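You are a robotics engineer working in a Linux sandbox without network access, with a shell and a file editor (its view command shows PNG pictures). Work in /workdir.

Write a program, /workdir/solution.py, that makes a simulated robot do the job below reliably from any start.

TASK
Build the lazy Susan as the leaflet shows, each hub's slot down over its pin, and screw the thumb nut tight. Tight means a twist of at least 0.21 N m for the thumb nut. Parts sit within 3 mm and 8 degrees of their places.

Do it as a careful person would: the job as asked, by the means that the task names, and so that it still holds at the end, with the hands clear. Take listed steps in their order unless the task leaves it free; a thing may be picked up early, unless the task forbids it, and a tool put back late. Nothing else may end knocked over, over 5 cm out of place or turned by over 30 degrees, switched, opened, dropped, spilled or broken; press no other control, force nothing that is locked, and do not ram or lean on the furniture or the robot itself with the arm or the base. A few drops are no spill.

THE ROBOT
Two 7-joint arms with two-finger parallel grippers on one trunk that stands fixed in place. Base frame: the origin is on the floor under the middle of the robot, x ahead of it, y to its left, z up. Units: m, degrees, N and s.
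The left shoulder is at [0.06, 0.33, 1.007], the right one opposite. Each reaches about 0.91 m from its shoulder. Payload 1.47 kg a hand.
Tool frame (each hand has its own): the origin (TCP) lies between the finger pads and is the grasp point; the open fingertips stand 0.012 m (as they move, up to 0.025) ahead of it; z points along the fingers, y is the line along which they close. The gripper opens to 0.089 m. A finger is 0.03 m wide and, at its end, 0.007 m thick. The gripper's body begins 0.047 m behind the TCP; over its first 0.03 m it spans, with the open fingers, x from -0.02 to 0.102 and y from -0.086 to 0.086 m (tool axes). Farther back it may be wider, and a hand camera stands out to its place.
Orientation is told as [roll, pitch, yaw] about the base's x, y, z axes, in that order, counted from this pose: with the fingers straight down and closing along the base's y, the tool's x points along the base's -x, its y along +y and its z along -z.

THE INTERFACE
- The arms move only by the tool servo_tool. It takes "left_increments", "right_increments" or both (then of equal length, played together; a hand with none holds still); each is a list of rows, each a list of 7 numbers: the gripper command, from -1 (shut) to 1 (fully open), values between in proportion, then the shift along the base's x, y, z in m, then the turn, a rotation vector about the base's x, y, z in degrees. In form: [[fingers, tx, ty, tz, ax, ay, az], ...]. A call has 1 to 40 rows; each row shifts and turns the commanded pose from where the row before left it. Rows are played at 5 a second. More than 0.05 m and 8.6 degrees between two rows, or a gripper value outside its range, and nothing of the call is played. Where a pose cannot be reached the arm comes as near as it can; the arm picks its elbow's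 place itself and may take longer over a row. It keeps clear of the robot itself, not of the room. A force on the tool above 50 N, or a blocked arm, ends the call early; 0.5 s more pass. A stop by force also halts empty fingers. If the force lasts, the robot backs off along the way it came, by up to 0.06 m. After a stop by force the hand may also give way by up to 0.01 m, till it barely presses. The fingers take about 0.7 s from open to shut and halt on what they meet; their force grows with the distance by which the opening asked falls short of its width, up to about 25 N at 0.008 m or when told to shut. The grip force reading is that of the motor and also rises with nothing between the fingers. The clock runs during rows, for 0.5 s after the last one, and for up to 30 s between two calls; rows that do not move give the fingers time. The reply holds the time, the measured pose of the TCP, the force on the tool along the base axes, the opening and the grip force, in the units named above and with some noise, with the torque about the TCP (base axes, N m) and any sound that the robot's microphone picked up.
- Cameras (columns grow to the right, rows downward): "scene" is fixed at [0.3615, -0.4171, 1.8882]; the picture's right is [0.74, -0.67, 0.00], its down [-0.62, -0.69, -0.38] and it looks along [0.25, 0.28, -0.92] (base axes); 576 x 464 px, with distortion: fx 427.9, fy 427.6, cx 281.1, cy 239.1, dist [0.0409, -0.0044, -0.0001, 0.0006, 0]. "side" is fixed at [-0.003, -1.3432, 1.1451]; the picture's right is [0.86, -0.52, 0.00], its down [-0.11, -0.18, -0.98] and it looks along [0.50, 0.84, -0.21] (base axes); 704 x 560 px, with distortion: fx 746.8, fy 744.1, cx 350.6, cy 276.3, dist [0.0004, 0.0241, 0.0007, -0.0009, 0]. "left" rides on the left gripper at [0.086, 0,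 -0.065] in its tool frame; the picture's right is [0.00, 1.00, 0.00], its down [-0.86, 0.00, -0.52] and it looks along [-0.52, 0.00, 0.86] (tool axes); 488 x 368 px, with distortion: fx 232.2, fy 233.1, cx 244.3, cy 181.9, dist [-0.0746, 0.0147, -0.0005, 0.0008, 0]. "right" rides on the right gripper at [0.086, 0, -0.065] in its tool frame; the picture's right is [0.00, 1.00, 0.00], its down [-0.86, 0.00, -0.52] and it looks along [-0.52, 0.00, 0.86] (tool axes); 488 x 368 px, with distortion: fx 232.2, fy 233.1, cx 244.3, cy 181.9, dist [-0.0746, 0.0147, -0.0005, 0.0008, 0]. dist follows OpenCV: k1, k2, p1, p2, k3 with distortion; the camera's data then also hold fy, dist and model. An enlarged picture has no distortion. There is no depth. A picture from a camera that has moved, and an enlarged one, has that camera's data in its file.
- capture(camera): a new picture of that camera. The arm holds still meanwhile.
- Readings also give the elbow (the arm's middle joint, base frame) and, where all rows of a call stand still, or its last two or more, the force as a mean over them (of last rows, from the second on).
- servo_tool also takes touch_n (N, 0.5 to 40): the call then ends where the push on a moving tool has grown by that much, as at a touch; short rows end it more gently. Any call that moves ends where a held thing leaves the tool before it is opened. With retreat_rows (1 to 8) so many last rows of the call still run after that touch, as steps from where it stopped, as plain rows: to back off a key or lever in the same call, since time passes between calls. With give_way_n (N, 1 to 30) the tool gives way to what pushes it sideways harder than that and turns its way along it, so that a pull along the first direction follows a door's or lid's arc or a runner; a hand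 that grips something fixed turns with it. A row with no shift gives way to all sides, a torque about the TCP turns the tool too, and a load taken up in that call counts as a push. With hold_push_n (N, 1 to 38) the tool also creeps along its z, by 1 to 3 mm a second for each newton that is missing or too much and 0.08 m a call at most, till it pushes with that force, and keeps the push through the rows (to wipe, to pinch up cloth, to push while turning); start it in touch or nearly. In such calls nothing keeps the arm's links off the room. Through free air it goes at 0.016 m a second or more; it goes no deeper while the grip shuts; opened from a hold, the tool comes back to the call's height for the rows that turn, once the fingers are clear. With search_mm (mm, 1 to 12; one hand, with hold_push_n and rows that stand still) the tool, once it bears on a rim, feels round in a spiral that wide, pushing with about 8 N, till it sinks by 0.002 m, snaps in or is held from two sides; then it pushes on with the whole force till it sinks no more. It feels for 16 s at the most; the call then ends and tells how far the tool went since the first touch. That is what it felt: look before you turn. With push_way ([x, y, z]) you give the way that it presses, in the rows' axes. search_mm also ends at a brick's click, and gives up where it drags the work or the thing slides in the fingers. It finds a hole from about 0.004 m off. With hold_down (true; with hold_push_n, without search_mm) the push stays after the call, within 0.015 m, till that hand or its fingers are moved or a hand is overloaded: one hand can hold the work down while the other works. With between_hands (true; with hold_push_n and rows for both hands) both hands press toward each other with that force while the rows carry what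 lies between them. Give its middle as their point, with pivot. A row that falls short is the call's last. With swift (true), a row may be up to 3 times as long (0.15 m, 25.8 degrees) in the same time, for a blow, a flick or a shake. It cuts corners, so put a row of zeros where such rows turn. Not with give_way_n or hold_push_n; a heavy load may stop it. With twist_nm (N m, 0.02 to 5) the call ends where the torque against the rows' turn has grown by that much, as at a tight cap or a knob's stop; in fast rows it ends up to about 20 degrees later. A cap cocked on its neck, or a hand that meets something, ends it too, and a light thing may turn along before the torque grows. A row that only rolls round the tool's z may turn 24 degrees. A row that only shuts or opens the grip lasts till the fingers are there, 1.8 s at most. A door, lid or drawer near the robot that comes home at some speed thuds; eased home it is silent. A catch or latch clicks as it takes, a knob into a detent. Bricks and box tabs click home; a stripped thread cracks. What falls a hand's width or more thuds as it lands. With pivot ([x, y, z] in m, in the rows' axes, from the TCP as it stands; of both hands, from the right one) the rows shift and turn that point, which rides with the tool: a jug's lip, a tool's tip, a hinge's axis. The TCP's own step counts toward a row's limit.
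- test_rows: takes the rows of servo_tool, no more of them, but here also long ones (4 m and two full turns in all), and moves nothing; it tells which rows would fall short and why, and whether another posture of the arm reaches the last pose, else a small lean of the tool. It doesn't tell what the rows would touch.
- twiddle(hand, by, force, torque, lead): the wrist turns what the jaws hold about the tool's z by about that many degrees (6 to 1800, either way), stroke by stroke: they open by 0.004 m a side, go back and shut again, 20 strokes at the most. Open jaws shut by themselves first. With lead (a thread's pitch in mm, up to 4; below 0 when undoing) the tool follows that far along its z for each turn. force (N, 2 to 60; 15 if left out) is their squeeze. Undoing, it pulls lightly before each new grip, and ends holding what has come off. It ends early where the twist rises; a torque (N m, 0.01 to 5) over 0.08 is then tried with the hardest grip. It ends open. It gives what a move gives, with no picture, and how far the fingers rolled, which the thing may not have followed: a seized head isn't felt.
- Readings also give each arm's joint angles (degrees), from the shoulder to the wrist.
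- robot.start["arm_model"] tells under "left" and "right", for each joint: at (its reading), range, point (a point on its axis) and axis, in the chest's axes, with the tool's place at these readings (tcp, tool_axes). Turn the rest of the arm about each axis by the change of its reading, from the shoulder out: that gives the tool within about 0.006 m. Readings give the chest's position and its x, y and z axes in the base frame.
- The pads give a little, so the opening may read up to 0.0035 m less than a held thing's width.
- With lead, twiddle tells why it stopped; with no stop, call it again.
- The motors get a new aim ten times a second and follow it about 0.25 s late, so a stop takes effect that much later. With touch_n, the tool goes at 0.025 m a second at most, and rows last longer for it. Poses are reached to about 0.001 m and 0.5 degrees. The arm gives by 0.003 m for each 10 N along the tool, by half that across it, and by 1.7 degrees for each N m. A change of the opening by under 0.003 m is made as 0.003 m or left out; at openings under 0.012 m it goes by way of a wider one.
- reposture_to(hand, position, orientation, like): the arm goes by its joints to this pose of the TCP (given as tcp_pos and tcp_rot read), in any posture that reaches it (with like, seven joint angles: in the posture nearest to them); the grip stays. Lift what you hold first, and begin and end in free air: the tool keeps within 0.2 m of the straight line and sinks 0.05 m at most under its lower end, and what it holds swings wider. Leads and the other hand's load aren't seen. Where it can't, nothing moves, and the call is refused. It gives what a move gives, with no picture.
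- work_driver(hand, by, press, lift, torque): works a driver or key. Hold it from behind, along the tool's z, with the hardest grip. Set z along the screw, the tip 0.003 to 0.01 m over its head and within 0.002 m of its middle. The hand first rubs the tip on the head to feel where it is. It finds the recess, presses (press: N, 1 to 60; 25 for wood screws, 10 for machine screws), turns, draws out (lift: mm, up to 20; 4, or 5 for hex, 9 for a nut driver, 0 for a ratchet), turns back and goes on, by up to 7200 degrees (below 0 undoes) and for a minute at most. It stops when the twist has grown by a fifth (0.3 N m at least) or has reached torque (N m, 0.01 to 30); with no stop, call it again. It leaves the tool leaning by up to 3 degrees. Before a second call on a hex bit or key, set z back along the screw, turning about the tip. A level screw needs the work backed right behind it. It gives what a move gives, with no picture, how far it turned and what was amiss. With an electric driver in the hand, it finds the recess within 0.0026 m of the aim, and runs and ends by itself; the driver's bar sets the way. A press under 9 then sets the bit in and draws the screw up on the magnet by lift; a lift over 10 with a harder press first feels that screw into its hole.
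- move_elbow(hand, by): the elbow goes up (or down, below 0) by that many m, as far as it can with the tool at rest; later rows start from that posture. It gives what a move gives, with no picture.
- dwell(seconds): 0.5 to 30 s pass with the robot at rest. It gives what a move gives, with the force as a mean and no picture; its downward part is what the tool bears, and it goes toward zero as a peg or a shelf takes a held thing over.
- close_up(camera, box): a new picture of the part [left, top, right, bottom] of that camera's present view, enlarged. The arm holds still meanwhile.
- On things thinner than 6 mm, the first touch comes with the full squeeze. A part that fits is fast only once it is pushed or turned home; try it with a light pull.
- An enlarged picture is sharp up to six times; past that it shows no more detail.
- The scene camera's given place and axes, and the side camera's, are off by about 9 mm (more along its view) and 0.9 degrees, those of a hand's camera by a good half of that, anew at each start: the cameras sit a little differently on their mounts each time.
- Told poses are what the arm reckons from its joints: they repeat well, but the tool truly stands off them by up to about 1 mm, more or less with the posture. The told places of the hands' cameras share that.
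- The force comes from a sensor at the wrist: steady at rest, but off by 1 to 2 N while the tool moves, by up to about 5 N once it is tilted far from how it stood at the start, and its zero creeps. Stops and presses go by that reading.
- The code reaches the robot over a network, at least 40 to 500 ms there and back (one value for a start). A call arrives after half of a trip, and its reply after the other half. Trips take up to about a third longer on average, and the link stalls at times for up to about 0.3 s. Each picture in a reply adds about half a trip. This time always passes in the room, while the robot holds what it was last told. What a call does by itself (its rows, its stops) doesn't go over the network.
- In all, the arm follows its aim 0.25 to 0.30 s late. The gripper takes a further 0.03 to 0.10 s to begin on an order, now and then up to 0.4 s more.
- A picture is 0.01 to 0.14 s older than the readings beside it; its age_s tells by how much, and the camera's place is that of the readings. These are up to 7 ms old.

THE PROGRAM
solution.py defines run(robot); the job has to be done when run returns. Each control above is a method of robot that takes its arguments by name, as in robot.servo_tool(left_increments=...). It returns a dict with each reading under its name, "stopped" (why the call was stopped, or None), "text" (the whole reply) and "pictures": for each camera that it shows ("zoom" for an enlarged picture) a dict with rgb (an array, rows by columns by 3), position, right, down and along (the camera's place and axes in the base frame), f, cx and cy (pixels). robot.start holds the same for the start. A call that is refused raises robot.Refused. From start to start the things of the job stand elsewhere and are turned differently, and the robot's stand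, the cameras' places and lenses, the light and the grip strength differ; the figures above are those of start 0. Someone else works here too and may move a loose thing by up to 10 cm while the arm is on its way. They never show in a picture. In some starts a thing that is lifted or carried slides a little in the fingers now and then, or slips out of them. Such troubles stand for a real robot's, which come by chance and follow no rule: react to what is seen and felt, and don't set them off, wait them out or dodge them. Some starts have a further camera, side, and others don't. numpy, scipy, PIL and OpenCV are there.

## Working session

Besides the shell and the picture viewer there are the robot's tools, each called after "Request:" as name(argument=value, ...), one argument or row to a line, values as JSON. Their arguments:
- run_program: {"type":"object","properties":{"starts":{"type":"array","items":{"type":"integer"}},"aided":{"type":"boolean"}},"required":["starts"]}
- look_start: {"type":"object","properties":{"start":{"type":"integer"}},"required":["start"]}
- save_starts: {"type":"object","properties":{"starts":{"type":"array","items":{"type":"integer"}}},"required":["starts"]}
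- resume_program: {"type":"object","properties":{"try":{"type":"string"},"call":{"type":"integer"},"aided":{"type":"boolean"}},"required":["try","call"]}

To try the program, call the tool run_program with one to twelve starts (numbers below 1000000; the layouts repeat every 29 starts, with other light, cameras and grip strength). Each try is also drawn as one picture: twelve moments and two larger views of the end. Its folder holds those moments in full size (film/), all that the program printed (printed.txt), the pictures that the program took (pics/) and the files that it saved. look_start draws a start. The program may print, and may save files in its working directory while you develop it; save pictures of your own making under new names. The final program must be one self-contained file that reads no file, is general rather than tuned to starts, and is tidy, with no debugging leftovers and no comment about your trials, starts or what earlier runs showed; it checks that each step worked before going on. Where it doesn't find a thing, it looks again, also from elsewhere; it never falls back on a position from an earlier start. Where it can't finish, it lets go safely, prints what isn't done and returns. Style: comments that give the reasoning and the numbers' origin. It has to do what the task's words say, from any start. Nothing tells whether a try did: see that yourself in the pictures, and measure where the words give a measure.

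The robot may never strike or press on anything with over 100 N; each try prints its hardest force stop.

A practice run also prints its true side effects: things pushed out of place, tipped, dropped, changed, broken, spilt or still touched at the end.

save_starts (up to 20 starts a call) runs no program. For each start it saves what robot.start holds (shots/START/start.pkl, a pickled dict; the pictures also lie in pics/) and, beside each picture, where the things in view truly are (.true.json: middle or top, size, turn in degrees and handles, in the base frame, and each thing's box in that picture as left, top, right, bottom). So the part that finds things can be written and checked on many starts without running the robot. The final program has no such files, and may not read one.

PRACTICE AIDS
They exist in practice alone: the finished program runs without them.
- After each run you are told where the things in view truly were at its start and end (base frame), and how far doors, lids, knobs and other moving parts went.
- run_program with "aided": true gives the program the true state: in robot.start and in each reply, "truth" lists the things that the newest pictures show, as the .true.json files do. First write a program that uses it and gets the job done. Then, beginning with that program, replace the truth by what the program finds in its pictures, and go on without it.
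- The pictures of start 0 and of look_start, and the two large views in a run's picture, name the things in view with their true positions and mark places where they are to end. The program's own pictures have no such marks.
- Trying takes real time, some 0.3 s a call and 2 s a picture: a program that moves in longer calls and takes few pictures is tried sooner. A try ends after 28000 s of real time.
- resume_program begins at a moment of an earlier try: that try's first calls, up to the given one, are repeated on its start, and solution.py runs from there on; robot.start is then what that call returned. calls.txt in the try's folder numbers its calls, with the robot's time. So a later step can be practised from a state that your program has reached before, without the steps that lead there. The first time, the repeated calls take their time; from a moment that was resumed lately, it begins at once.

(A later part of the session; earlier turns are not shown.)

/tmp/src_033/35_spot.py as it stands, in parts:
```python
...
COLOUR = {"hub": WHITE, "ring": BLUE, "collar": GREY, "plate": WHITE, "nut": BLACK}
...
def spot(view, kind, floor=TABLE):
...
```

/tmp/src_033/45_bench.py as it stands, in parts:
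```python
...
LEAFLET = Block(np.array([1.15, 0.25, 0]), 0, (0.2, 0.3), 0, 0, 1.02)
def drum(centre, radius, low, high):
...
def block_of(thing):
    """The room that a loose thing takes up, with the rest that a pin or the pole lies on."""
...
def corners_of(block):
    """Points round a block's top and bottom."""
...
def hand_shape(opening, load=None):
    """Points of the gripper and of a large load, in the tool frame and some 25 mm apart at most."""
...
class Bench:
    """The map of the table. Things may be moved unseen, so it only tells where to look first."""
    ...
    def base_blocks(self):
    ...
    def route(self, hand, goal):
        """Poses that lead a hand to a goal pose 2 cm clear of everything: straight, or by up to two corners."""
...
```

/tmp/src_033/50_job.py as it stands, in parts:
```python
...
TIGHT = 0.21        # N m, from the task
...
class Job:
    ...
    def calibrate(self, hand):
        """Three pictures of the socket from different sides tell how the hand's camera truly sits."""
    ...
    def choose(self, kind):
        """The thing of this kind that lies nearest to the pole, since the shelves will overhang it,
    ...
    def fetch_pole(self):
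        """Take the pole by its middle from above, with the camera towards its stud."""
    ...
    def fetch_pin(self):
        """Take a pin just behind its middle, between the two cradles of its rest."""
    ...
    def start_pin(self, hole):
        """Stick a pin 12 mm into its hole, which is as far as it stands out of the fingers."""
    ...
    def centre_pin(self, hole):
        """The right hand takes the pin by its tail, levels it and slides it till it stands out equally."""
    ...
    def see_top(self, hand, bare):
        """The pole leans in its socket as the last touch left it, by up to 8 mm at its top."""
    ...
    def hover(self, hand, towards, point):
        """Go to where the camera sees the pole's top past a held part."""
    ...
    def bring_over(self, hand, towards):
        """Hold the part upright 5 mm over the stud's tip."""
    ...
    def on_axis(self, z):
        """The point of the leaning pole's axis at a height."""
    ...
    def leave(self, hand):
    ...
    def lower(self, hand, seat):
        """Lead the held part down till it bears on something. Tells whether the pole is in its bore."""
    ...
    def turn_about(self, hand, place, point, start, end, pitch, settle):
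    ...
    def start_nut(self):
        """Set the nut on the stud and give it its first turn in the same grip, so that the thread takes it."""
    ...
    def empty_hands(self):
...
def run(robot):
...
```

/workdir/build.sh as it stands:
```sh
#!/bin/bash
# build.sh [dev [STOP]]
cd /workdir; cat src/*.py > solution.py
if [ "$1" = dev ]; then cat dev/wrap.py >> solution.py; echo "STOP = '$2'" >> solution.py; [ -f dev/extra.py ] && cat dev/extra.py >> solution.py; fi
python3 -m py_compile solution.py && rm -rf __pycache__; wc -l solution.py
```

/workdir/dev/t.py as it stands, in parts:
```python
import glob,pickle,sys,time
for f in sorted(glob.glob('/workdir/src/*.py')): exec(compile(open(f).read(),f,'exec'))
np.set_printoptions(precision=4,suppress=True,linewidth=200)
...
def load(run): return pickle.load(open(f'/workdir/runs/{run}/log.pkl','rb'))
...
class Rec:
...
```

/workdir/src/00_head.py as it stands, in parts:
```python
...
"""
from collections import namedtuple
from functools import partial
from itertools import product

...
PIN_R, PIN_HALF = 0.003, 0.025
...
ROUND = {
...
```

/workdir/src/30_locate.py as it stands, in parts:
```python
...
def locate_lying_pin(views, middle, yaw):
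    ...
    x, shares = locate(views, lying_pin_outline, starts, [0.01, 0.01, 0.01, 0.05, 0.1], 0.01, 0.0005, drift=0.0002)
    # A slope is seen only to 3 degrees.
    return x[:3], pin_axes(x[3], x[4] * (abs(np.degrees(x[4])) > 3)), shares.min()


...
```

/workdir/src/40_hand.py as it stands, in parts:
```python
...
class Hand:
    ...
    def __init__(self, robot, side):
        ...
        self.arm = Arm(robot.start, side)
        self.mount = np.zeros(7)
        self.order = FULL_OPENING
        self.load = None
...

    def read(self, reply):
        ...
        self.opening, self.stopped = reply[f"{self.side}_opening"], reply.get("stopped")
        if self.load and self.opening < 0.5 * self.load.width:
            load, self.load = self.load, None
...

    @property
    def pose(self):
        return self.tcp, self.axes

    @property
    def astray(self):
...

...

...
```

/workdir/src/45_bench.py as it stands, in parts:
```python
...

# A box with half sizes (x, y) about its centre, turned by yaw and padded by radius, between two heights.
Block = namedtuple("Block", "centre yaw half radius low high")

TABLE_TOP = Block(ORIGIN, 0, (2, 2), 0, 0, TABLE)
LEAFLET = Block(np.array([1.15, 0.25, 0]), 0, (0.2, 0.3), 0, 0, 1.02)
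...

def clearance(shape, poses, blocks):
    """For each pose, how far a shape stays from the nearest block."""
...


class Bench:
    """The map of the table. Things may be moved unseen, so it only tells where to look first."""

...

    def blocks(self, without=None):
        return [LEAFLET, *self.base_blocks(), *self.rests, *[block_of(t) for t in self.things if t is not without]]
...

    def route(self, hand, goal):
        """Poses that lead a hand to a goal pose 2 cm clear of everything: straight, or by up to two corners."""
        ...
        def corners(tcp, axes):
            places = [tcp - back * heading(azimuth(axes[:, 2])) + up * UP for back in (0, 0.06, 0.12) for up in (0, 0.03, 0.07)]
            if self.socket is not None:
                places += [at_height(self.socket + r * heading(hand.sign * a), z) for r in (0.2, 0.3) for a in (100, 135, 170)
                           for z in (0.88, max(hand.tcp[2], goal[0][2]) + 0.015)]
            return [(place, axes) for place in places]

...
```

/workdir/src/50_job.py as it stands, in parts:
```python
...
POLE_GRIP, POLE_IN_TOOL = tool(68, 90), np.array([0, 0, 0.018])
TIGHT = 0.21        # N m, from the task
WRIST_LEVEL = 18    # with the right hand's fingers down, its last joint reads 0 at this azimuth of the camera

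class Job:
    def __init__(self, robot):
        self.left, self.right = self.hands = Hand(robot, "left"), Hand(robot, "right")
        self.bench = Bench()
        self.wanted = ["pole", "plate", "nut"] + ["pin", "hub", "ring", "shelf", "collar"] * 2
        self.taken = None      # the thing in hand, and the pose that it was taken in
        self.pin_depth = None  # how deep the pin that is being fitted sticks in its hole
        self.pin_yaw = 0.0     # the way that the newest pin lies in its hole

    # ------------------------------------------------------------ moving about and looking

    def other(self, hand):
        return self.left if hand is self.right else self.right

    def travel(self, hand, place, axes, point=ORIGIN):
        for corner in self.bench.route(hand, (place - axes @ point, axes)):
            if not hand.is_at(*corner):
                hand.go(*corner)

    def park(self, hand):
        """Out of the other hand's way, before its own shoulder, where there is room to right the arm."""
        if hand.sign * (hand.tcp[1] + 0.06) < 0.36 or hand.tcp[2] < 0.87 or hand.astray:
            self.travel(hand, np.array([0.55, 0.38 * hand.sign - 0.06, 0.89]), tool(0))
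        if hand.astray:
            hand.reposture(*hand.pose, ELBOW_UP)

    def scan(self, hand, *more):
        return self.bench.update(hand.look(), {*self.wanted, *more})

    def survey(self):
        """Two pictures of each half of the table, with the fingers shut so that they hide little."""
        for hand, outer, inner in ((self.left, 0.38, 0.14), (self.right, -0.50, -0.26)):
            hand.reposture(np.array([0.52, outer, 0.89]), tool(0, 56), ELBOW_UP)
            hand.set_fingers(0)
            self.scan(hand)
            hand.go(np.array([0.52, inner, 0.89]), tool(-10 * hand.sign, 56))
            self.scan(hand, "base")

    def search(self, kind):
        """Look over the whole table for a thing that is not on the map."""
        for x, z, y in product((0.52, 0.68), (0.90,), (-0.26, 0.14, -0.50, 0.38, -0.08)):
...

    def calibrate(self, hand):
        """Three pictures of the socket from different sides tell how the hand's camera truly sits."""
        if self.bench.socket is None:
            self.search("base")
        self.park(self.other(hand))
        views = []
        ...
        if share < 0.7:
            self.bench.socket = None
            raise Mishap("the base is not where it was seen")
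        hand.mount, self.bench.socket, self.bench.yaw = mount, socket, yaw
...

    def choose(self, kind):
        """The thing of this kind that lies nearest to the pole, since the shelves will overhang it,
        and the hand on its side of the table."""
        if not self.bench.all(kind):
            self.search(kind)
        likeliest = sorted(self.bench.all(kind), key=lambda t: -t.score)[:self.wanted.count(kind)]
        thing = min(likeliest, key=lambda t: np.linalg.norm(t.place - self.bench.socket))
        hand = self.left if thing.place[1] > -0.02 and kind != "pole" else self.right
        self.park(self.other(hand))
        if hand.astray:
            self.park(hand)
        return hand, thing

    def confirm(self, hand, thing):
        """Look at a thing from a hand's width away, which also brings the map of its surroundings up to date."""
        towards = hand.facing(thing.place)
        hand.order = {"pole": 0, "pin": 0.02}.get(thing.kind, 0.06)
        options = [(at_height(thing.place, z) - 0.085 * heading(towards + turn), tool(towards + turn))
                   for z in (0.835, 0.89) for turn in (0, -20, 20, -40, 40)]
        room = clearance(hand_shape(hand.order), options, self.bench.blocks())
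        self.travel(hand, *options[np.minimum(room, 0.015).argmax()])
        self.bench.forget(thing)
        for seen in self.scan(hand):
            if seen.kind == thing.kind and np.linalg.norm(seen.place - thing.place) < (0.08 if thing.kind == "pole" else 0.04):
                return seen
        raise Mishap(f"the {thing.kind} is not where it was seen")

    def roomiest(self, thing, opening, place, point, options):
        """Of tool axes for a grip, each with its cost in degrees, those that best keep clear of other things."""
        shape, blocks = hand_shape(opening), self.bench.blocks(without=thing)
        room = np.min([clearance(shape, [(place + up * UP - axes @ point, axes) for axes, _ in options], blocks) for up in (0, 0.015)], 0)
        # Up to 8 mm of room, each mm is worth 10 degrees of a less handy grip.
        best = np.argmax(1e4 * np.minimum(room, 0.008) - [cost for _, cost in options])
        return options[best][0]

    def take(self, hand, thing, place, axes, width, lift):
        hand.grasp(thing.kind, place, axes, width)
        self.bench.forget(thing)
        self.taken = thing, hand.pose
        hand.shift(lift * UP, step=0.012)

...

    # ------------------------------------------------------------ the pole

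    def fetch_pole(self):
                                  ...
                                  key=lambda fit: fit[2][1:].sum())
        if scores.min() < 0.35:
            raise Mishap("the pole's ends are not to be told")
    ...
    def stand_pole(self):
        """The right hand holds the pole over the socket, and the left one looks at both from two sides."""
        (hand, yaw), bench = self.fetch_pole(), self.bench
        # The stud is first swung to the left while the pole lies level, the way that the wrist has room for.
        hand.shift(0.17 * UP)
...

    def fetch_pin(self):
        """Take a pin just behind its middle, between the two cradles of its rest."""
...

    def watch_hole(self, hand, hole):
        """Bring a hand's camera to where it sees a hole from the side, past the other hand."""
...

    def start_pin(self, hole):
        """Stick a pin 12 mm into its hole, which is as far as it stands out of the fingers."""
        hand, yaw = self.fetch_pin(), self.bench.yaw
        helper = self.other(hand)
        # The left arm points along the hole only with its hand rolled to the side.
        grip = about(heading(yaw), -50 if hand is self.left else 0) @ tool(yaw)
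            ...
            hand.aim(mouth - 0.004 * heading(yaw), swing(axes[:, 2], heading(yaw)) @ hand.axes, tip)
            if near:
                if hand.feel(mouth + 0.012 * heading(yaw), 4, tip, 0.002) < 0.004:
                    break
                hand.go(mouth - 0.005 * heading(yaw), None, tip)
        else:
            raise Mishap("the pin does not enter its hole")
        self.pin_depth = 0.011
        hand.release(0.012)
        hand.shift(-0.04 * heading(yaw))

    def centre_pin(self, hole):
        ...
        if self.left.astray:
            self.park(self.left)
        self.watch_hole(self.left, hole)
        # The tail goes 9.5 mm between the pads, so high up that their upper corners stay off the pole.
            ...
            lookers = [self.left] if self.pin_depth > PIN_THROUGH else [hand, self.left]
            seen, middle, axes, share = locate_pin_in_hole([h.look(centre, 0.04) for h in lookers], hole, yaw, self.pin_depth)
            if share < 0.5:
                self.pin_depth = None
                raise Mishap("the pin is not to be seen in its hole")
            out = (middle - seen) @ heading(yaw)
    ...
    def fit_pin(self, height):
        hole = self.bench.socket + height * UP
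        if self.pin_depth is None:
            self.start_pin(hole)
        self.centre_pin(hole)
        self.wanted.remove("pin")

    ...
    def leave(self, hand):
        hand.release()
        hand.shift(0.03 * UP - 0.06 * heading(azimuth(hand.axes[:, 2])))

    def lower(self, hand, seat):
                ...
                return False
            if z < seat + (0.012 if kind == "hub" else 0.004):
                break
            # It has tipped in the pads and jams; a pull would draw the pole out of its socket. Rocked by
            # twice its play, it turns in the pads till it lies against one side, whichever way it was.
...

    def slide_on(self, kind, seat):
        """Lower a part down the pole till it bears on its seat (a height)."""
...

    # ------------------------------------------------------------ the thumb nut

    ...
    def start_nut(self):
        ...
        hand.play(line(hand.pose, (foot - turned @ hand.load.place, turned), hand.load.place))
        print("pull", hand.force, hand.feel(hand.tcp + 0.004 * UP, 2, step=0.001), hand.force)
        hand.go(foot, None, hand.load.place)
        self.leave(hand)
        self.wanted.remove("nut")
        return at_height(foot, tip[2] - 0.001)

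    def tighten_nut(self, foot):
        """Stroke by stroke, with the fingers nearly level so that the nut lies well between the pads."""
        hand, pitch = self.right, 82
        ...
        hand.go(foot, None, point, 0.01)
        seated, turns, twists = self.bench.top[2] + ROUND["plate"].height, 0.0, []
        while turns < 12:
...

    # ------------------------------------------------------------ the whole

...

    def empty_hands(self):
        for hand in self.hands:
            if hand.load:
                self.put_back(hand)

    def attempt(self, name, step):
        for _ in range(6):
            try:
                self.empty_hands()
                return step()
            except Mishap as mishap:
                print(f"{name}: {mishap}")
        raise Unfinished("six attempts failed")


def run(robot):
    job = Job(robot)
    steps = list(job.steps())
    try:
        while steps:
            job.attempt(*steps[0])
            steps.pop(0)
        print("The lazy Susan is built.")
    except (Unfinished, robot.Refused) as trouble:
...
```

```bash
cd /workdir; cat > dev/ed.py <<'EOF'
def sub(path, old, new):
    path='/workdir/src/'+path; s=open(path).read(); assert s.count(old)==1, (path, old[:60], s.count(old)); open(path,'w').write(s.replace(old,new))
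def between(path, a, b, new):
    path='/workdir/src/'+path; s=open(path).read(); assert s.count(a)==1,(a,s.count(a)); i=s.index(a); j=s.index(b,i+1) if b else len(s); open(path,'w').write(s[:i]+new+s[j:])
H,G,V,L,S,A,B,J='00_head.py 10_geometry.py 20_view.py 30_locate.py 35_spot.py 40_hand.py 45_bench.py 50_job.py'.split()
EOF
cd dev; python3 - <<'EOF'
from ed import *
sub(B,'''# A box with half sizes (x, y) about its centre, turned by yaw and padded by radius, between two heights.
Block = namedtuple("Block", "centre yaw half radius low high")
''','''# A box with half sizes (x, y) about its centre, turned by yaw and padded by radius, between two heights.
# A round one may be hollow within a smaller radius.
Block = namedtuple("Block", "centre yaw half radius low high hollow", defaults=[-1])
''')
between(B,'def clearance(','class Bench','''def beside(block, points):
    """How far points lie outside a block on the map."""
    out = np.abs((points - block.centre) @ yawed(block.yaw))[..., :2] - block.half
    from_box = np.linalg.norm(np.maximum(out, 0), axis=-1) + np.minimum(out.max(-1), 0)
    return np.maximum(from_box - block.radius, block.hollow - from_box)


def clearance(shape, poses, blocks):
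    """For each pose, how far a shape stays from the nearest block."""
    points = np.array([tcp + shape @ axes.T for tcp, axes in poses])
    z = points[..., 2]
    return np.min([np.max([beside(b, points), b.low - z, z - b.high], 0).min(1) for b in blocks], 0)


''')
between(B,'    def blocks(self','    def route(','''    def blocks(self):
        return [LEAFLET, *self.base_blocks(), *self.rests, *map(block_of, self.things)]

    def blocks_round(self, thing):
        """What the fingers have to keep clear of in taking a thing. Of a tray that it lies in, only
        the rim and the boss count, and nothing else that it lies on."""
        blocks = []
        for b in [LEAFLET, *self.base_blocks(), *self.rests, *[block_of(t) for t in self.things if t is not thing]]:
            if beside(b, thing.place) > 0.005 or b.low > thing.place[2] + 0.002:
                blocks.append(b)
            elif b.radius == TRAY_R:
                blocks += [b._replace(hollow=TRAY_R - 0.006), b._replace(radius=ROUND["shelf"].radius)]
        return blocks

    def floors(self):
        """The board and the trays, on which a part may come down, as blocks that end at their floors."""
        return self.base_blocks()[:1] + [b._replace(high=b.low + TRAY_FLOOR) for b in self.blocks() if b.radius == TRAY_R]

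    def floor_under(self, place):
        return max([TABLE] + [f.high for f in self.floors() if beside(f, place) < 0 and f.high < place[2] + 0.002])

    def over_pole(self, place):
        return self.top is not None and apart(place, self.top) < 0.02

    def free_place(self, near):
        """A place on the table, near a given one, with room for a small part and the fingers."""
        places = near + np.mgrid[-0.05:0.11:0.02, -0.16:0.17:0.02, 0:1].reshape(3, -1).T
        room = np.min([beside(block, places) for block in self.blocks()], 0)
        return places[np.argmax(np.minimum(room, 0.06) - 0.05 * np.linalg.norm(places - near, axis=1))]

    def enter(self, found):
        """Add sightings, each in place of the worse and older ones at its place."""
        kept = []
        for thing in sorted(found, key=lambda t: -t.score) + self.things:
            large = thing.kind in ("shelf", "pole")
            if all(apart(thing.place, t.place) > (0.15 if large and t.kind == thing.kind else 0.03) for t in kept):
                kept.append(thing)
        self.things = kept

    def update(self, view, kinds, sought=None):
        """Enter the things of these kinds that a picture shows on the table, and return them. The base and
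        the shelves are masked first, since their edges and bosses resemble the smaller parts; on them,
        only the sought kind is looked for."""
        if sought == "base":
            for base in spot(view, "base")[:1]:
                self.socket, self.yaw = base.place, base.yaw
        raised = [t for floor in self.floors() if sought in SMALL_PARTS for t in spot(view, sought, floor.high)
                  if beside(floor, t.place) < 0.01 and apart(t.place, floor.centre) > 0.03]
        for block in self.base_blocks():
            view.hide(corners_of(block))
        shelves = spot(view, "shelf") if "shelf" in kinds else []
        self.enter(shelves)
        for shelf in self.all("shelf"):
            view.hide(corners_of(block_of(shelf)))
        others = raised + [t for kind in kinds - {"shelf"} for t in spot(view, kind)]
        self.enter(others)
        return [t for t in self.things if any(t is s for s in shelves + others)]

    def all(self, kind):
        return [t for t in self.things if t.kind == kind]

    def forget(self, thing):
        self.things = [t for t in self.things if t is not thing]

''')
sub(B,'''            places = [tcp - back * heading(azimuth(axes[:, 2])) + up * UP for back in (0, 0.06, 0.12) for up in (0, 0.03, 0.07)]
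            if self.socket is not None:
                places += [at_height(self.socket + r * heading(hand.sign * a), z) for r in (0.2, 0.3) for a in (100, 135, 170)
                           for z in (0.88, max(hand.tcp[2], goal[0][2]) + 0.015)]
''','''            highest = max(hand.tcp[2], goal[0][2]) + 0.015
            places = [at_height(tcp - back * heading(azimuth(axes[:, 2])), z) for back in (0, 0.06, 0.12)
                      for z in (tcp[2], tcp[2] + 0.03, tcp[2] + 0.07, highest)]
            if self.socket is not None:
                places += [at_height(self.socket + r * heading(hand.sign * a), z) for r in (0.2, 0.3)
                           for a in (75, 100, 135, 170) for z in (0.88, highest)]
''')
sub(B,"TABLE_TOP = Block","SMALL_PARTS = (\"pin\", *COLOUR)\nTABLE_TOP = Block")

between(J,'class Job:','    def calibrate(','''class Job:
    def __init__(self, robot):
        self.left, self.right = self.hands = Hand(robot, "left"), Hand(robot, "right")
        self.bench = Bench()
        self.wanted = ["pole", "plate", "nut"] + ["pin", "hub", "ring", "shelf", "collar"] * 2
        # A step that went wrong goes on from what these tell.
        self.attempts = 0
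        self.worker = self.right    # the hand that fetched the step's part
        self.taken = None           # that part, and the pose that it was taken in
        self.awkward = None         # where the usual grip failed
        self.lost_at = MIDDLE       # where a part last slipped
        self.on_pole = False        # whether the part has left the fingers on the pole
        self.pin_depth = None       # how deep the pin that is being fitted sticks in its hole
        self.pin_yaw = 0.0          # the way that the newest pin lies in its hole
        self.nut_turns = 0.0

    # ------------------------------------------------------------ moving about and looking

    def other(self, hand):
        return self.left if hand is self.right else self.right

    def hand_for(self, place):
        """The hand on that side of the table, with the other one out of its way."""
        hand = self.left if place[1] > MIDDLE[1] + 0.04 else self.right
        self.park(self.other(hand))
        if hand.astray:
            self.park(hand)
        return hand

    def travel(self, hand, place, axes, point=ORIGIN):
        for corner in self.bench.route(hand, (place - axes @ point, axes)):
            if not hand.is_at(*corner):
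                hand.go(*corner)

    def park(self, hand):
        """Out of the other hand's way, before its own shoulder, where there is room to right the arm."""
        if hand.sign * (hand.tcp[1] - hand.home[1]) < -0.02 or hand.tcp[2] < hand.home[2] - 0.02 or hand.astray:
            self.travel(hand, hand.home, tool(0))
        if hand.astray:
            hand.reposture(*hand.pose, ELBOW_UP)

    def overlook(self, hand, place, turn=0, heights=(0.095, 0.15, 0.24)):
        """Bring a camera over a place, from as near to a side and as low as there is room for."""
        floor = at_height(place, self.bench.floor_under(place))
        sides = hand.facing(place) + np.array(sorted(range(-40, 41, 20), key=lambda side: abs(side - turn)))
        poses = [(floor + up * UP - 0.085 * heading(side), tool(side)) for up in heights for side in sides]
        room = clearance(hand_shape(hand.order), poses, self.bench.blocks())
        for i in np.argsort(-np.minimum(room, 0.015), kind="stable"):
            if room[i] > 0.005 and hand.reaches(*poses[i]):
                return self.travel(hand, *poses[i])
        raise Mishap(f"no room to look at {np.round(place, 2)}")

    @property
    def side(self):
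        """Each attempt looks from another side."""
        return (0, -20, 20, -40, 40)[self.attempts % 5]

    def scan(self, hand, sought=None):
        return self.bench.update(hand.look(), set(self.wanted), sought)

    def survey(self):
        """Two pictures of each half of the table, with the fingers shut so that they hide little."""
        for hand, outer, inner in ((self.left, 0.38, 0.14), (self.right, -0.50, -0.26)):
            hand.reposture(np.array([0.52, outer, 0.89]), tool(0, 56), ELBOW_UP)
            hand.set_fingers(0)
            self.scan(hand)
            hand.go(np.array([0.52, inner, 0.89]), tool(-10 * hand.sign, 56))
            self.scan(hand, "base")

    def search(self, kind, found):
        """Look at one part of the table and of the trays after another, from where a thing was lost
        outward, till found() is true."""
        places = [np.array([x, y, TABLE]) for x in (0.6, 0.8) for y in (-0.52, -0.3, -0.1, 0.12, 0.36)]
        places += [at_height(f.centre + 0.07 * heading(a), f.high) for f in self.bench.floors() if f.low > TABLE for a in (120, -120)]
        for place in [self.lost_at] + sorted(places, key=lambda p: apart(p, self.lost_at)):
            if found():
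                return
            hand = self.hand_for(place)
            hand.order = 0
            with suppress(Mishap):
                self.overlook(hand, place, self.side, (0.15, 0.2, 0.26))
                self.scan(hand, kind)

    def find_base(self):
        """The base is loose and may have been moved, with the pole if that stands in it."""
        bench, before = self.bench, (self.bench.socket, self.bench.yaw)
        for hand in self.hands:
            self.park(hand)
        bench.socket = None
        for hand in self.hands:
            if bench.socket is None:
                hand.order = 0
                hand.go(np.array([0.52, MIDDLE[1] + 0.2 * hand.sign, 0.89]), tool(-20 * hand.sign + self.side / 2, 56))
                self.scan(hand, "base")
                hand.go(hand.home, tool(0))
        # From afar it is found only to 5 mm, so what was known stays unless it has clearly moved.
        if bench.socket is None or before[0] is not None and apart(bench.socket, before[0]) < 0.008:
            bench.socket, bench.yaw = before
        elif bench.top is not None:
            bench.top = at_height(bench.socket, bench.top[2])
        if bench.socket is None:
            raise Mishap("the base is not to be seen")

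''')
sub(J,'''        if self.bench.socket is None:
            self.search("base")
        self.park''','''        if self.attempts or self.bench.socket is None:
            self.find_base()
        self.park''')
sub(J,'''            self.bench.socket = None
            raise Mishap("the base is not where''','''            raise Mishap("the base is not where''')
between(J,'    def choose(','    # ------------------------------------------------------------ the pole','''    def choose(self, kind):
        """A thing that has come down on another one goes first, else the one nearest to the pole, since
        the shelves will overhang it. Returns the hand for it, too."""
        bench, count = self.bench, self.wanted.count(kind)
        self.search(kind, lambda: len(bench.all(kind)) >= count)
        likeliest = sorted(bench.all(kind), key=lambda t: -t.score)[:count]
        if not likeliest:
            raise Mishap(f"no {kind} is to be seen")
        thing = min(likeliest, key=lambda t: (-bench.floor_under(t.place), apart(t.place, bench.socket)))
        self.worker = self.hand_for(self.right.home if kind == "pole" else thing.place)
        return self.worker, thing

    def confirm(self, hand, thing):
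        """Look at a thing from a hand's width away, which also brings the map of its surroundings up to date."""
        hand.order = {"pole": 0, "pin": 0.02}.get(thing.kind, 0.06)
        self.overlook(hand, thing.place, self.side)
        self.bench.forget(thing)
        for seen in self.scan(hand, thing.kind):
            if seen.kind == thing.kind and apart(seen.place, thing.place) < (0.08 if thing.kind == "pole" else 0.04):
                return seen
        raise Mishap(f"the {thing.kind} is not where it was seen")

    def roomiest(self, thing, opening, place, options):
        """Of grips (tool axes, the tool's point that goes to place, cost in degrees), the one that best
        keeps clear of other things, and the room that it has."""
        shape, blocks = hand_shape(opening), self.bench.blocks_round(thing)
        room = np.min([clearance(shape, [(place + up * UP - axes @ point, axes) for axes, point, _ in options], blocks)
                       for up in (0, 0.015)], 0)
        # Up to 8 mm of room, each mm is worth 10 degrees of a less handy grip.
        best = np.argmax(1e4 * np.minimum(room, 0.008) - [cost for _, _, cost in options])
        return options[best][0], options[best][1], room[best]

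    def take(self, hand, thing, place, axes, width, lift):
        hand.grasp(thing.kind, place, axes, width)
        self.bench.forget(thing)
        self.taken, self.awkward = (thing, hand.pose), None
        hand.shift(lift * UP, step=0.012)

    def is_awkward(self, thing):
        return self.awkward is not None and apart(self.awkward, thing.place) < 0.015

    def fetch_round(self, hand, thing):
        """Take a round part by its sides with the pads' low corners, which leaves its bore open to view."""
        kind, part = thing.kind, ROUND[thing.kind]
        thing = self.confirm(hand, thing)
        view = hand.look(thing.place + part.height * UP, 0.04)
        foot, _ = locate_lying(view, kind, thing.place)
        axes, towards = np.eye(3), hand.facing(foot)
        turns = [(turn, abs(turn)) for turn in range(-40, 41, 5)]
        if kind == "hub" and not self.is_awkward(thing):
            slot, score = locate_notch(view, foot)
            if score < 0.15:
                raise Mishap("the hub's slot is not to be seen")
            axes = yawed(slot)
            # The turn from the slot to the tool is kept at the pole, where the slot must lie along the pin.
            at_pole = hand.facing(self.bench.socket)
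            turns = [(wrap(slot + at_pole + there - self.pin_yaw - towards, 180), there) for there in range(-21, 22, 3)]
            turns = [(here, max(abs(here), 2 * abs(there))) for here, there in turns]
        # The part's middle lies 1.5 mm behind the corner, so that the pads take it at its widest.
        point = low_corner(2 * part.radius) - tool(0).T @ [0.0015, 0, part.grip]
        hand.order = 2 * part.radius + 0.016
        grip, _, room = self.roomiest(thing, hand.order, foot, [(tool(towards + turn), point, cost) for turn, cost in turns])
        if kind != "shelf" and (room < 0 or self.is_awkward(thing) or not hand.reaches(foot - grip @ point, grip)):
            return self.fetch_round(hand, self.set_right(hand, thing, foot, axes))
        self.awkward = foot
        self.travel(hand, foot + (part.height + 0.018) * UP, grip, point)
        foot, share = locate_lying(hand.look(foot + part.height * UP, 0.04), kind, foot)
        if share < 0.6:
            raise Mishap(f"the {kind} is not where it was seen")
        hand.go(foot + (part.height + 0.005) * UP, grip, point)
        if hand.feel(foot, 3, point, 0.004) > 0.003:
            hand.shift(0.04 * UP)
            raise Mishap(f"the fingers met something beside the {kind}")
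        self.take(hand, thing, foot, axes, 2 * part.radius, 0.045)

    def set_right(self, hand, thing, place, axes):
        """Take a small part that lies awkwardly from above, and lay it in the open, facing the hand.
        axes have x along a pin or a hub's slot. Returns the part at its new place."""
        is_pin = thing.kind == "pin"
        width = 2 * PIN_R if is_pin else 2 * ROUND[thing.kind].radius
        towards = hand.facing(place)

        def seed(grip):
            return towards, 30, 0, 100, 0, 30, wrap(towards - azimuth(grip[:, 0]))

        options = []
        for pitch, turn in product((0, 30, 45), range(0, 360, 180 if is_pin else 15)):
            grip, point = axes @ tool(turn, pitch), low_corner(width) * [pitch > 0, 1, 1]
            if abs(seed(grip)[6]) < 130 and hand.reaches(place + 0.04 * UP - grip @ point, grip, seed(grip)):
                options.append((grip, point, pitch + abs(seed(grip)[6]) / 4))
        if not options:
            raise Mishap(f"the {thing.kind} lies out of reach")
        hand.order = width + 0.013
        low = place + (-0.004 if is_pin else 0.002) * UP
        grip, point, _ = self.roomiest(thing, hand.order, low, options)
        self.travel(hand, hand.home, hand.axes)
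        hand.reposture(hand.home + 0.02 * UP, grip, seed(grip))
        self.travel(hand, low + 0.035 * UP, grip, point)
        hand.feel(low, 3, point)
        self.take(hand, thing, place, axes, width, 0.04)
        goal = self.bench.free_place(at_height(hand.home + [0.06, 0, 0], TABLE + PIN_R * is_pin))
        level = yawed(azimuth(axes[:, 0]) + wrap(hand.facing(goal) - azimuth(axes[:, 0]), 180))
        self.travel(hand, goal + 0.02 * UP, level @ hand.load.axes.T, hand.load.place)
        hand.feel(goal - 0.015 * UP, 3, hand.load.place)
        hand.release(0.012)
        thing = thing._replace(place=goal, yaw=azimuth(level[:, 0]))
        self.bench.enter([thing])
        hand.shift(0.1 * UP)
        self.travel(hand, hand.home, hand.axes)
        hand.reposture(hand.home, tool(0), ELBOW_UP)
        return thing

    def put_back(self, hand):
        """Set what the hand holds down where it came from."""
        thing, (tcp, axes) = self.taken
        self.travel(hand, tcp + 0.03 * UP, axes)
        hand.feel(tcp - 0.005 * UP, 3)
        hand.release(0.012)
        hand.shift(0.045 * UP)
        self.bench.enter([thing])

''')
sub(J,"if scores.min() < 0.35:","if scores.min() < 0.3:")
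sub(J,'''        (hand, yaw), bench = self.fetch_pole(), self.bench
''','''        if self.attempts:
            self.find_base()
        (hand, yaw), bench = self.fetch_pole(), self.bench
''')
between(J,'    def fetch_pin(','    def watch_hole','''    def fetch_pin(self, hand, thing):
        """Take a pin just behind its middle, which on its rest is between the two cradles."""
        thing = self.confirm(hand, thing)
        views = [hand.look(thing.place, 0.04)]
        self.overlook(hand, thing.place, wrap(azimuth(hand.axes[:, 2]) - hand.facing(thing.place) + 40, 80))
        views.append(hand.look(thing.place, 0.04))
        middle, axes, share = locate_lying_pin(views, thing.place, hand.facing(thing.place) + wrap(thing.yaw - hand.facing(thing.place), 180))
        if share < 0.5:
            raise Mishap("the pin is not where it was seen")
        # In these axes x runs along the pin and z up.
        along = axes @ pin_axes(0, 0).T
        on_floor = middle[2] - self.bench.floor_under(middle) < 0.008
        point = low_corner(2 * PIN_R) + tool(0).T @ [0.003, 0, 0.0045]
        options = [(along @ about(heading(0), roll) @ tool(0), point, 3 * abs(roll)) for roll in ([0] if on_floor else range(-18, 19, 6))]
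        hand.order = 0.017
        grip, _, room = self.roomiest(thing, hand.order, middle, options)
        if room < 0 or self.is_awkward(thing) or abs(wrap(azimuth(axes[:, 2]) - hand.facing(middle))) > 60:
            return self.fetch_pin(hand, self.set_right(hand, thing, middle, along))
        self.awkward = middle
        above = unit(np.cross(grip[:, 1], axes[:, 2]))
        self.travel(hand, middle + 0.02 * above, grip, point)
        middle, seen, share = relocate_pin(hand.look(middle, 0.035), middle, axes)
        if share < 0.5:
            raise Mishap("the pin is not where it was seen")
        hand.aim(middle + 0.012 * above, seen @ axes.T @ grip, point)
        # Beside a pin that lies flat, the pads meet the floor 1.5 mm early.
        if hand.feel(middle, 3, point, 0.002) > 0.002 + 0.0015 * on_floor:
            hand.shift(0.02 * above)
            raise Mishap("the fingers met something beside the pin")
        self.take(hand, thing, middle, seen, 2 * PIN_R, 0.014)
        if not on_floor:
            self.bench.rests.append(block_of(thing))

''')
sub(J,'''        hand, yaw = self.fetch_pin(), self.bench.yaw
        helper = self.other(hand)
''','''        if self.attempts and not self.bench.has_shelf:
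            self.find_base()
        hand, thing = self.choose("pin")
        self.fetch_pin(hand, thing)
        helper, hole, yaw = self.other(hand), self.bench.socket + height * UP, self.bench.yaw
''')
sub(J,"def start_pin(self, hole):","def start_pin(self, height):")
sub(J,'''            seen, middle, axes, share = locate_pin_in_hole([h.look(centre, 0.04) for h in lookers], hole, yaw, self.pin_depth)
            if share < 0.5:
                self.pin_depth = None
''','''            views = [h.look(centre, 0.04) for h in lookers]
            for depth in (self.pin_depth, 0.011, 0.021, 0.032, 0.042):
                seen, middle, axes, share = locate_pin_in_hole(views, hole, yaw, depth)
                if share >= 0.5:
                    break
            else:
                self.pin_depth, self.lost_at = None, hole
''')
sub(J,'''        hole = self.bench.socket + height * UP
        if self.pin_depth is None:
            self.start_pin(hole)
        self.centre_pin(hole)
''','''        if self.pin_depth is None:
            self.start_pin(height)
        self.centre_pin(self.bench.socket + height * UP)
''')
sub(B,'''    def over_pole(self''','''    @property
    def has_shelf(self):
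        return any(block.radius == TRAY_R for block in self.stack)

    def over_pole(self''')
sub(J,'''            if z < seat + (0.012 if kind == "hub" else 0.004):
                break
''','''            # A part may have slid some mm in the pads unseen, and a hub may ride on its pin.
            if z < seat + (0.015 if kind == "hub" else 0.008):
                break
''')
between(J,'    def slide_on(','    # ------------------------------------------------------------ the thumb nut','''    def put_on(self, kind, seat):
        """Fetch a part, lead it down the pole to its seat (a height) and let go."""
        if self.attempts and not self.bench.has_shelf:
            self.find_base()
        hand, thing = self.choose(kind)
        towards = hand.facing(self.bench.socket)
        if kind == "shelf":
            # A shelf hides the pole from the camera above it, so the look comes first.
            hand.order = 0.05
            self.hover(hand, towards, low_corner(0.05))
            self.see_top(hand, bare=True)
        self.fetch_round(hand, thing)
        if kind == "hub":
            towards += wrap(self.pin_yaw - azimuth(tool(towards) @ hand.load.axes[:, 0]), 180)
        for _ in range(3):
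            self.bring_over(hand, towards)
            if self.lower(hand, seat):
                self.on_pole = True
                return hand.release()
            hand.go(self.on_axis(self.bench.top[2] + STUD_LENGTH + 0.014), None, hand.load.place, 0.015)
        raise Mishap(f"the {kind} does not go over the pole")

    def feel_foot(self, hand, kind, seat):
        """How far over its seat a part on the pole is: the fingers straddle the pole, 2.5 mm from it,
        and come down on the part's top. That holds however it lay in the fingers."""
        part, point = ROUND[kind], low_corner(0.024)
        top = seat + part.height
        if hand.order < 2 * part.radius:
            hand.set_fingers(2 * part.radius + 0.016)
        above = at_height(hand.at(low_corner(2 * part.radius)), top + 0.012)
        hand.go(above if hand.at(point)[2] < top + 0.03 else self.on_axis(top + 0.03), None, point)
        hand.set_fingers(0.024)
        hand.feel(at_height(hand.at(point), top - 0.005), 3, point, 0.005)
        return hand.at(point)[2] - top

    def turn_hub(self, hand, seat, over):
        """Take a hub that rides on its pin, and try it turned a little this way and that."""
        part, point = ROUND["hub"], low_corner(2 * ROUND["hub"].radius)
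        hand.set_fingers(2 * part.radius + 0.016)
        hand.go(self.on_axis(seat + over + 2 * part.grip), None, point, 0.01)
        hand.grasp("hub", self.on_axis(seat + over), np.eye(3), 2 * part.radius)
        for turn in (7, -14, 21, -28, 35, -42):
            hand.go(self.on_axis(seat + over + 0.002), yawed(turn) @ hand.axes, hand.load.place)
            if hand.feel(self.on_axis(seat - 0.004), 6, hand.load.place, 0.002) < 0.007:
                break
        hand.release()

    def slide_on(self, kind, seat):
        if not self.on_pole:
            self.put_on(kind, seat)
        hand = self.worker
        over = self.feel_foot(hand, kind, seat)
        if kind == "hub" and over > 0.003:
            self.turn_hub(hand, seat, over)
            over = self.feel_foot(hand, kind, seat)
        if over > 0.003:
            hand.shift(0.005 * UP)
            raise Mishap(f"the {kind} stands {1000 * over:.0f} mm over its seat")
        self.leave(hand)
        if over < -0.0035:
            self.on_pole = False
            raise Mishap(f"the {kind} is not on the pole")
        radius, height = (TRAY_R, TRAY_HEIGHT) if kind == "shelf" else (ROUND[kind].radius, ROUND[kind].height)
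        self.bench.stack.append(drum(ORIGIN, radius, seat, seat + height))
        self.wanted.remove(kind)

''')
sub(J,'''        hand.release()
        hand.shift(0.03 * UP - 0.06''','''        hand.shift(0.03 * UP - 0.06''')
sub(J,'''        print("pull", hand.force, hand.feel(hand.tcp + 0.004 * UP, 2, step=0.001), hand.force)
        hand.go(foot, None, hand.load.place)
        self.leave(hand)
        self.wanted.remove("nut")
        return at_height(foot, tip[2] - 0.001)

    def tighten_nut(self, foot):
''','''        self.on_pole, self.nut_turns = True, 0.0
        hand.release()

    def tighten_nut(self):
''')
sub(J,'''        self.park(self.left)
        point = np.array([-0.015''','''        if self.bench.over_pole(self.worker.at(low_corner(0))):
            self.leave(self.worker)
        self.park(self.left)
        foot = self.bench.top + (STUD_LENGTH - 0.001) * UP
        point = np.array([-0.015''')
between(J,"        seated, turns, twists = ",'    # ------------------------------------------------------------ the whole','''        seated, twists = self.bench.top[2] + ROUND["plate"].height, []
        while self.nut_turns < 12:
            place = at_height(foot, max(foot[2] - PITCH * self.nut_turns, seated))
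            self.turn_about(hand, place, point, azimuth(hand.axes[:, 2]), start, pitch, 3)
            idle = hand.moment[2]
            try:
                hand.grasp("nut", place, np.eye(3), 2 * ROUND["nut"].radius)
            except Mishap:
                self.on_pole, self.lost_at = False, foot
                self.leave(hand)
                raise
            # The twist rises within 5 degrees and is read well only at rest: short steps for the last turn.
            stops = np.linspace(start, end, 2 if self.nut_turns < 5.4 else round((start - end) / 13) + 1)
            for a, b in zip(stops, stops[1:]):
                self.turn_about(hand, hand.at(point), point, a, b, pitch, 4)
                if hand.moment[2] - idle > TIGHT + 0.09:
                    break
            self.nut_turns += (start - b) / 360
            # The sensor's zero changes with the posture, so the twist is what goes when the fingers open.
            loaded = hand.moment[2]
            hand.release(0.012)
            twists.append(loaded - hand.moment[2])
            # It is read to 0.015 N m. Weak fingers slip early; then the mean of three strokes has to do.
            if twists[-1] > TIGHT + 0.05 or sum(twists[-3:]) / 3 > TIGHT + 0.015:
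                self.leave(hand)
                # The stud stands 8.8 mm out of the plate, which is 7 turns less the thread's lead-in.
                if self.nut_turns < 4.5:
                    raise Unfinished("the thumb nut binds before it is down")
                print(f"The thumb nut took {twists[-1]:.2f} N m.")
                return
        raise Unfinished("the thumb nut does not come tight")

    def fit_nut(self):
        if not self.on_pole:
            self.start_nut()
        self.tighten_nut()

''')
between(J,'    def empty_hands(','def run(','''    def empty_hands(self):
        """What is on the pole or in it already is let go there; anything else is put back."""
        for hand in self.hands:
            if hand.load and self.bench.over_pole(hand.held()[0]) and hand.held()[0][2] < self.bench.top[2] + STUD_LENGTH:
                self.on_pole = True
                hand.release()
            elif hand.load:
                self.put_back(hand)

    def attempt(self, name, step):
        self.on_pole = False
        for self.attempts in range(10):
            try:
                self.empty_hands()
                return step()
            except Mishap as mishap:
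                print(f"{name}: {mishap}")
                if isinstance(mishap, Slipped):
                    self.lost_at, self.on_pole = mishap.place, self.bench.over_pole(mishap.place)
        raise Unfinished("ten attempts failed")


''')
sub(J,"TIGHT = 0.21 ","MIDDLE = np.array([0.75, -0.06, TABLE])   # of the room that the work takes up\nTIGHT = 0.21 ")
sub(H,"from collections import namedtuple\n","from collections import namedtuple\nfrom contextlib import suppress\n")
sub(A,'''        self.mount = np.zeros(7)
''','''        self.home = np.array([0.55, 0.38 * self.sign - 0.06, 0.89])
        self.mount = np.zeros(7)
''')
EOF
cd ..; grep -n "def centre_pin" -A12 src/50_job.py | head -5; ./build.sh dev ""; python3 -m pyflakes solution.py 2>/dev/null | head
```

```text
399:    def centre_pin(self, hole):
400-        """The right hand takes the pin by its tail, levels it and slides it till it stands out equally."""
401-        hand, yaw = self.right, self.bench.yaw
402-        if self.left.astray:
403-            self.park(self.left)
1939 solution.py
```

```bash
cd /workdir/dev; python3 - <<'EOF'
from ed import *
sub(A,"if self.load and self.opening < 0.5 * self.load.width:","if self.load and self.opening < self.load.width - 0.004:")
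sub(B,'''        if sought == "base":
            for base in spot(view, "base")[:1]:
                self.socket, self.yaw = base.place, base.yaw
''','')
sub(B,'''    def update(self''','''    def see_base(self, view):
        """From afar it is found only to 5 mm, so what is known stays unless it has clearly moved."""
        found = spot(view, "base")
        if found and (self.socket is None or apart(found[0].place, self.socket) > 0.008):
            self.socket, self.yaw = found[0].place, found[0].yaw
            if self.top is not None:
                self.top = at_height(self.socket, self.top[2])
        return bool(found)

    def update(self''')
sub(J,'''            self.scan(hand, "base")

    def search''','''            view = hand.look()
            self.bench.see_base(view)
            self.bench.update(view, set(self.wanted))

    def search''')
between(J,'    def find_base(','    def calibrate(','''    def find_base(self):
        """The base is loose, so after a mishap it may be elsewhere, with the pole if that stands in it."""
        for hand in self.hands:
            self.park(self.other(hand))
            hand.order = 0
            self.travel(hand, np.array([0.52, MIDDLE[1] + 0.2 * hand.sign, 0.89]), tool(self.side / 2 - 20 * hand.sign, 56))
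            if self.bench.see_base(hand.look()):
                return
        if self.bench.socket is None:
            raise Mishap("the base is not to be seen")

''')
sub(J,"            return self.fetch_round(hand, self.set_right(hand, thing, foot, axes))\n","            self.lay_in_the_open(hand, thing, foot, axes)\n            raise Mishap(f\"the {kind} lay awkwardly\")\n")
sub(J,"            return self.fetch_pin(hand, self.set_right(hand, thing, middle, along))\n","            self.lay_in_the_open(hand, thing, middle, along)\n            raise Mishap(\"the pin lay awkwardly\")\n")
sub(J,'''    def set_right(self, hand, thing, place, axes):
        """Take a small part that lies awkwardly from above, and lay it in the open, facing the hand.
        axes have x along a pin or a hub's slot. Returns the part at its new place."""''','''    def lay_in_the_open(self, hand, thing, place, axes):
        """Take a small part from above, and lay it where and how the usual grip can take it.
        axes have x along a pin or a hub's slot."""''')
sub(J,'''        level = yawed(azimuth(axes[:, 0]) + wrap(hand.facing(goal) - azimuth(axes[:, 0]), 180))
''','''        skew = wrap(azimuth(grip[:, 0]) - azimuth(axes[:, 0]))
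        level = yawed(hand.facing(goal) + wrap(skew, 180) - skew)
''')
sub(J,'''        thing = thing._replace(place=goal, yaw=azimuth(level[:, 0]))
        self.bench.enter([thing])
''','''        self.bench.enter([thing._replace(place=goal, yaw=azimuth(level[:, 0]))])
''')
sub(J,'''        hand.reposture(hand.home, tool(0), ELBOW_UP)
        return thing
''','''        hand.reposture(hand.home, tool(0), ELBOW_UP)
''')
sub(J,'''            if near:
                if hand.feel(mouth + 0.012 * heading(yaw), 4, tip, 0.002) < 0.004:
                    break
''','''            if near:
                self.pin_depth = 0.011
                if hand.feel(mouth + 0.012 * heading(yaw), 4, tip, 0.002) < 0.004:
                    break
                self.pin_depth = None
''')
sub(J,'''        self.pin_depth = 0.011
        hand.release(0.012)
''','''        hand.release(0.012)
''')
between(J,'        for _ in range(3):\n            self.bring_over(hand, towards)','        if over > 0.003:\n            hand.shift','''        self.lead_down(hand, seat, towards)

    def lead_down(self, hand, seat, towards):
        for _ in range(3):
            self.bring_over(hand, towards)
            if self.lower(hand, seat):
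                self.on_pole = True
                return hand.release()
            self.lift_off(hand)
        raise Mishap(f"the {hand.load.kind} does not go over the pole")

    def lift_off(self, hand):
        self.on_pole = False
        hand.go(self.on_axis(self.bench.top[2] + STUD_LENGTH + 0.014), None, hand.load.place, 0.015)

    def feel_foot(self, hand, kind, seat):
        """How far over its seat a part on the pole is: the fingers straddle the pole, 2.5 mm from it,
        and come down on the part's top. That holds however it lay in the fingers."""
        part, point = ROUND[kind], low_corner(0.024)
        top = seat + part.height
        if hand.order < 2 * part.radius:
            hand.set_fingers(2 * part.radius + 0.016)
        hand.go(self.on_axis(max(top + 0.012, hand.at(point)[2] + part.height)), None, point)
        hand.set_fingers(0.024)
        hand.feel(self.on_axis(top - 0.006), 3, point, 0.005)
        return hand.at(point)[2] - top

    def reseat(self, hand, kind, seat, over):
        """Take a part again that has come to rest too high: on the pole's top, or a hub on its pin."""
        part = ROUND[kind]
        hand.set_fingers(2 * part.radius + 0.016)
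        hand.go(self.on_axis(seat + over + part.height / 2), None, low_corner(2 * part.radius), 0.01)
        hand.grasp(kind, self.on_axis(seat + over), np.eye(3), 2 * part.radius)
        if seat + over > self.bench.top[2] - 0.004:
            self.lift_off(hand)
            return self.lead_down(hand, seat, azimuth(hand.axes[:, 2]))
        for turn in (7, -14, 21, -28, 35, -42) if kind == "hub" else (0,):
            hand.go(self.on_axis(seat + over + 0.002), yawed(turn) @ hand.axes, hand.load.place)
            if hand.feel(self.on_axis(seat - 0.004), 6, hand.load.place, 0.002) < 0.007:
                break
        hand.release()

    def slide_on(self, kind, seat):
        if not self.on_pole:
            self.put_on(kind, seat)
        hand = self.worker
        over = self.feel_foot(hand, kind, seat)
        if over > 0.003:
            self.reseat(hand, kind, seat, over)
            over = self.feel_foot(hand, kind, seat)
''')
sub(J,'''            except Mishap:
                self.on_pole, self.lost_at = False, foot
''','''            except Mishap:
                # It may have fallen off, unless the thread already holds it.
                self.on_pole, self.lost_at = self.nut_turns > 1.5, foot
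''')
sub(J,'''            if hand.load and self.bench.over_pole(hand.held()[0]) and hand.held()[0][2] < self.bench.top[2] + STUD_LENGTH:
                self.on_pole = True
                hand.release()
            elif hand.load:
                self.put_back(hand)
''','''            if not hand.load:
                continue
            place, _ = hand.held()
            if self.pin_depth or self.bench.over_pole(place) and place[2] < self.bench.top[2] + STUD_LENGTH:
                self.on_pole = True
                hand.release()
            else:
                self.put_back(hand)
''')
EOF
cat >> wrap.py <<'EOF'
# ---- injected drops
import random as _random
DROP = {}
_play = Hand.play
def _p(self, poses, settle=2, **o):
    job = _S.get('job')
    if self.load and not o and len(poses) > 3 and _S.get('drop') and _S['step'].endswith(self.load.kind + _S['tail']) and not job.on_pole and not job.pin_depth:
        at = [t + a @ self.load.place for t, a in poses]
        ks = [k for k, p in enumerate(at) if 0.03 < p[2] - job.bench.floor_under(p) < _S['high']]
        if ks and (_random.random() < 0.75 if len(poses) > 5 else _random.random() < 0.15):
            k = _random.choice(ks); _S['drop'] -= 1
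            rows = [[-1 if i < k else 2 * (self.load.width + 0.02) / FULL_OPENING - 1, *(b - a), *turn_of(B @ A.T)] for i, ((a, A), (b, B)) in enumerate(zip([self.pose] + poses, poses))][:k + 2]
            print(f'INJECT {self.load.kind} at {at[k].round(3)} over {at[k][2] - job.bench.floor_under(at[k]):.2f}')
            self.robot.servo_tool(**{self.side + '_increments': np.array(rows, float).tolist()})
            return _play(self, [], 4)
    _play(self, poses, settle, **o)
Hand.play = _p
_att2 = Job.attempt
def _a2(self, name, step):
    kind = [k for k in DROP if k in name.replace('in the base', '')]
    _S.update(job=self, step=name, tail=' in the base' if 'pole' in name else ' tight' if 'nut' in name else '', high=_random.choice([0.12, 0.12, 0.2]), drop=int(bool(kind) and _random.random() < DROP[kind[0]]))
    _att2(self, name, step)
Job.attempt = _a2
_feel_foot = Job.feel_foot
def _ff(self, hand, kind, seat):
    r = _feel_foot(self, hand, kind, seat); _log(f'  ~ over {kind} {r * 1e3:.1f}'); return r
Job.feel_foot = _ff
EOF
cd ..; echo "DROP = dict(pin=0.6, hub=0.35, ring=0.35, shelf=0.25, collar=0.35, plate=0.5, nut=0.5)" > dev/extra.py; ./build.sh dev ""
cat > dev/q8.py <<'EOF'
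from t import *
R=Rec('033_start11')
fs=R.of('locate_lying_pin')
vs=[(R.args(f),f) for f in fs]
for (a,f),(b,g) in zip(vs[::2],vs[1::2]):
    t0=time.time(); m,ax,s=locate_lying_pin([a[0],b[0]],a[1],a[2])
    T=min([t for t in R.pics[a[0].n]['truth'] if t['name']=='shelf pin'],key=lambda t:np.linalg.norm(t['centre']-m))
    m2,ax2,s2=relocate_pin(b[0],m,ax)
    print(a[0].n,(m-T['centre'])*1e3,'yaw %.1f rise %.1f'%(azimuth(ax[:,2]),np.degrees(np.arcsin(ax[2,2]))),T['yaw']+90,T['tilt'],round(s,2),(m2-m)*1e3,round(s2,2),'%.1fs'%(time.time()-t0))
EOF
cd dev; python3 q8.py
```

```text
1981 solution.py
58 [ 1.3068 -0.0949 -0.9166] yaw 28.1 rise -3.5 29.0 90 0.76 [-0.9154  0.2598  0.4014] 0.69 0.6s
179 [ 0.296   0.2166 -0.8079] yaw -19.3 rise 0.0 -19.0 90 0.85 [ 0.1335 -0.4615 -0.0519] 0.9 0.4s
191 [-0.5439  1.0159  0.8541] yaw -64.2 rise -21.5 -42.0 69 0.8 [ 0.253  -0.6847  0.0067] 0.9 0.4s
203 [-0.3708  0.8312  0.5797] yaw -64.3 rise -21.4 -42.0 69 0.84 [ 0.1536 -0.475   0.0023] 0.92 0.4s
214 [-0.5419  0.8722  0.5607] yaw -64.2 rise -21.4 -43.0 69 0.82 [ 0.2055 -0.4727  0.073 ] 0.93 0.4s
224 [-0.2808  0.0115  0.8359] yaw -63.7 rise -22.1 -44.0 69 0.75 [-0.0352 -0.3154  0.1712] 0.94 0.4s
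234 [-0.4064  0.214   0.8637] yaw -63.7 rise -22.0 -44.0 69 0.75 [ 0.1361 -0.5617  0.1952] 0.9 0.4s
```

```bash
cd /workdir; sed -i 's/A slope is seen only to 3 degrees/A slope is seen only to 4 degrees/; s/(abs(np.degrees(x\[4\])) > 3)/(abs(np.degrees(x[4])) > 4)/' src/30_locate.py; ./build.sh dev ""
```

```text
1981 solution.py
```

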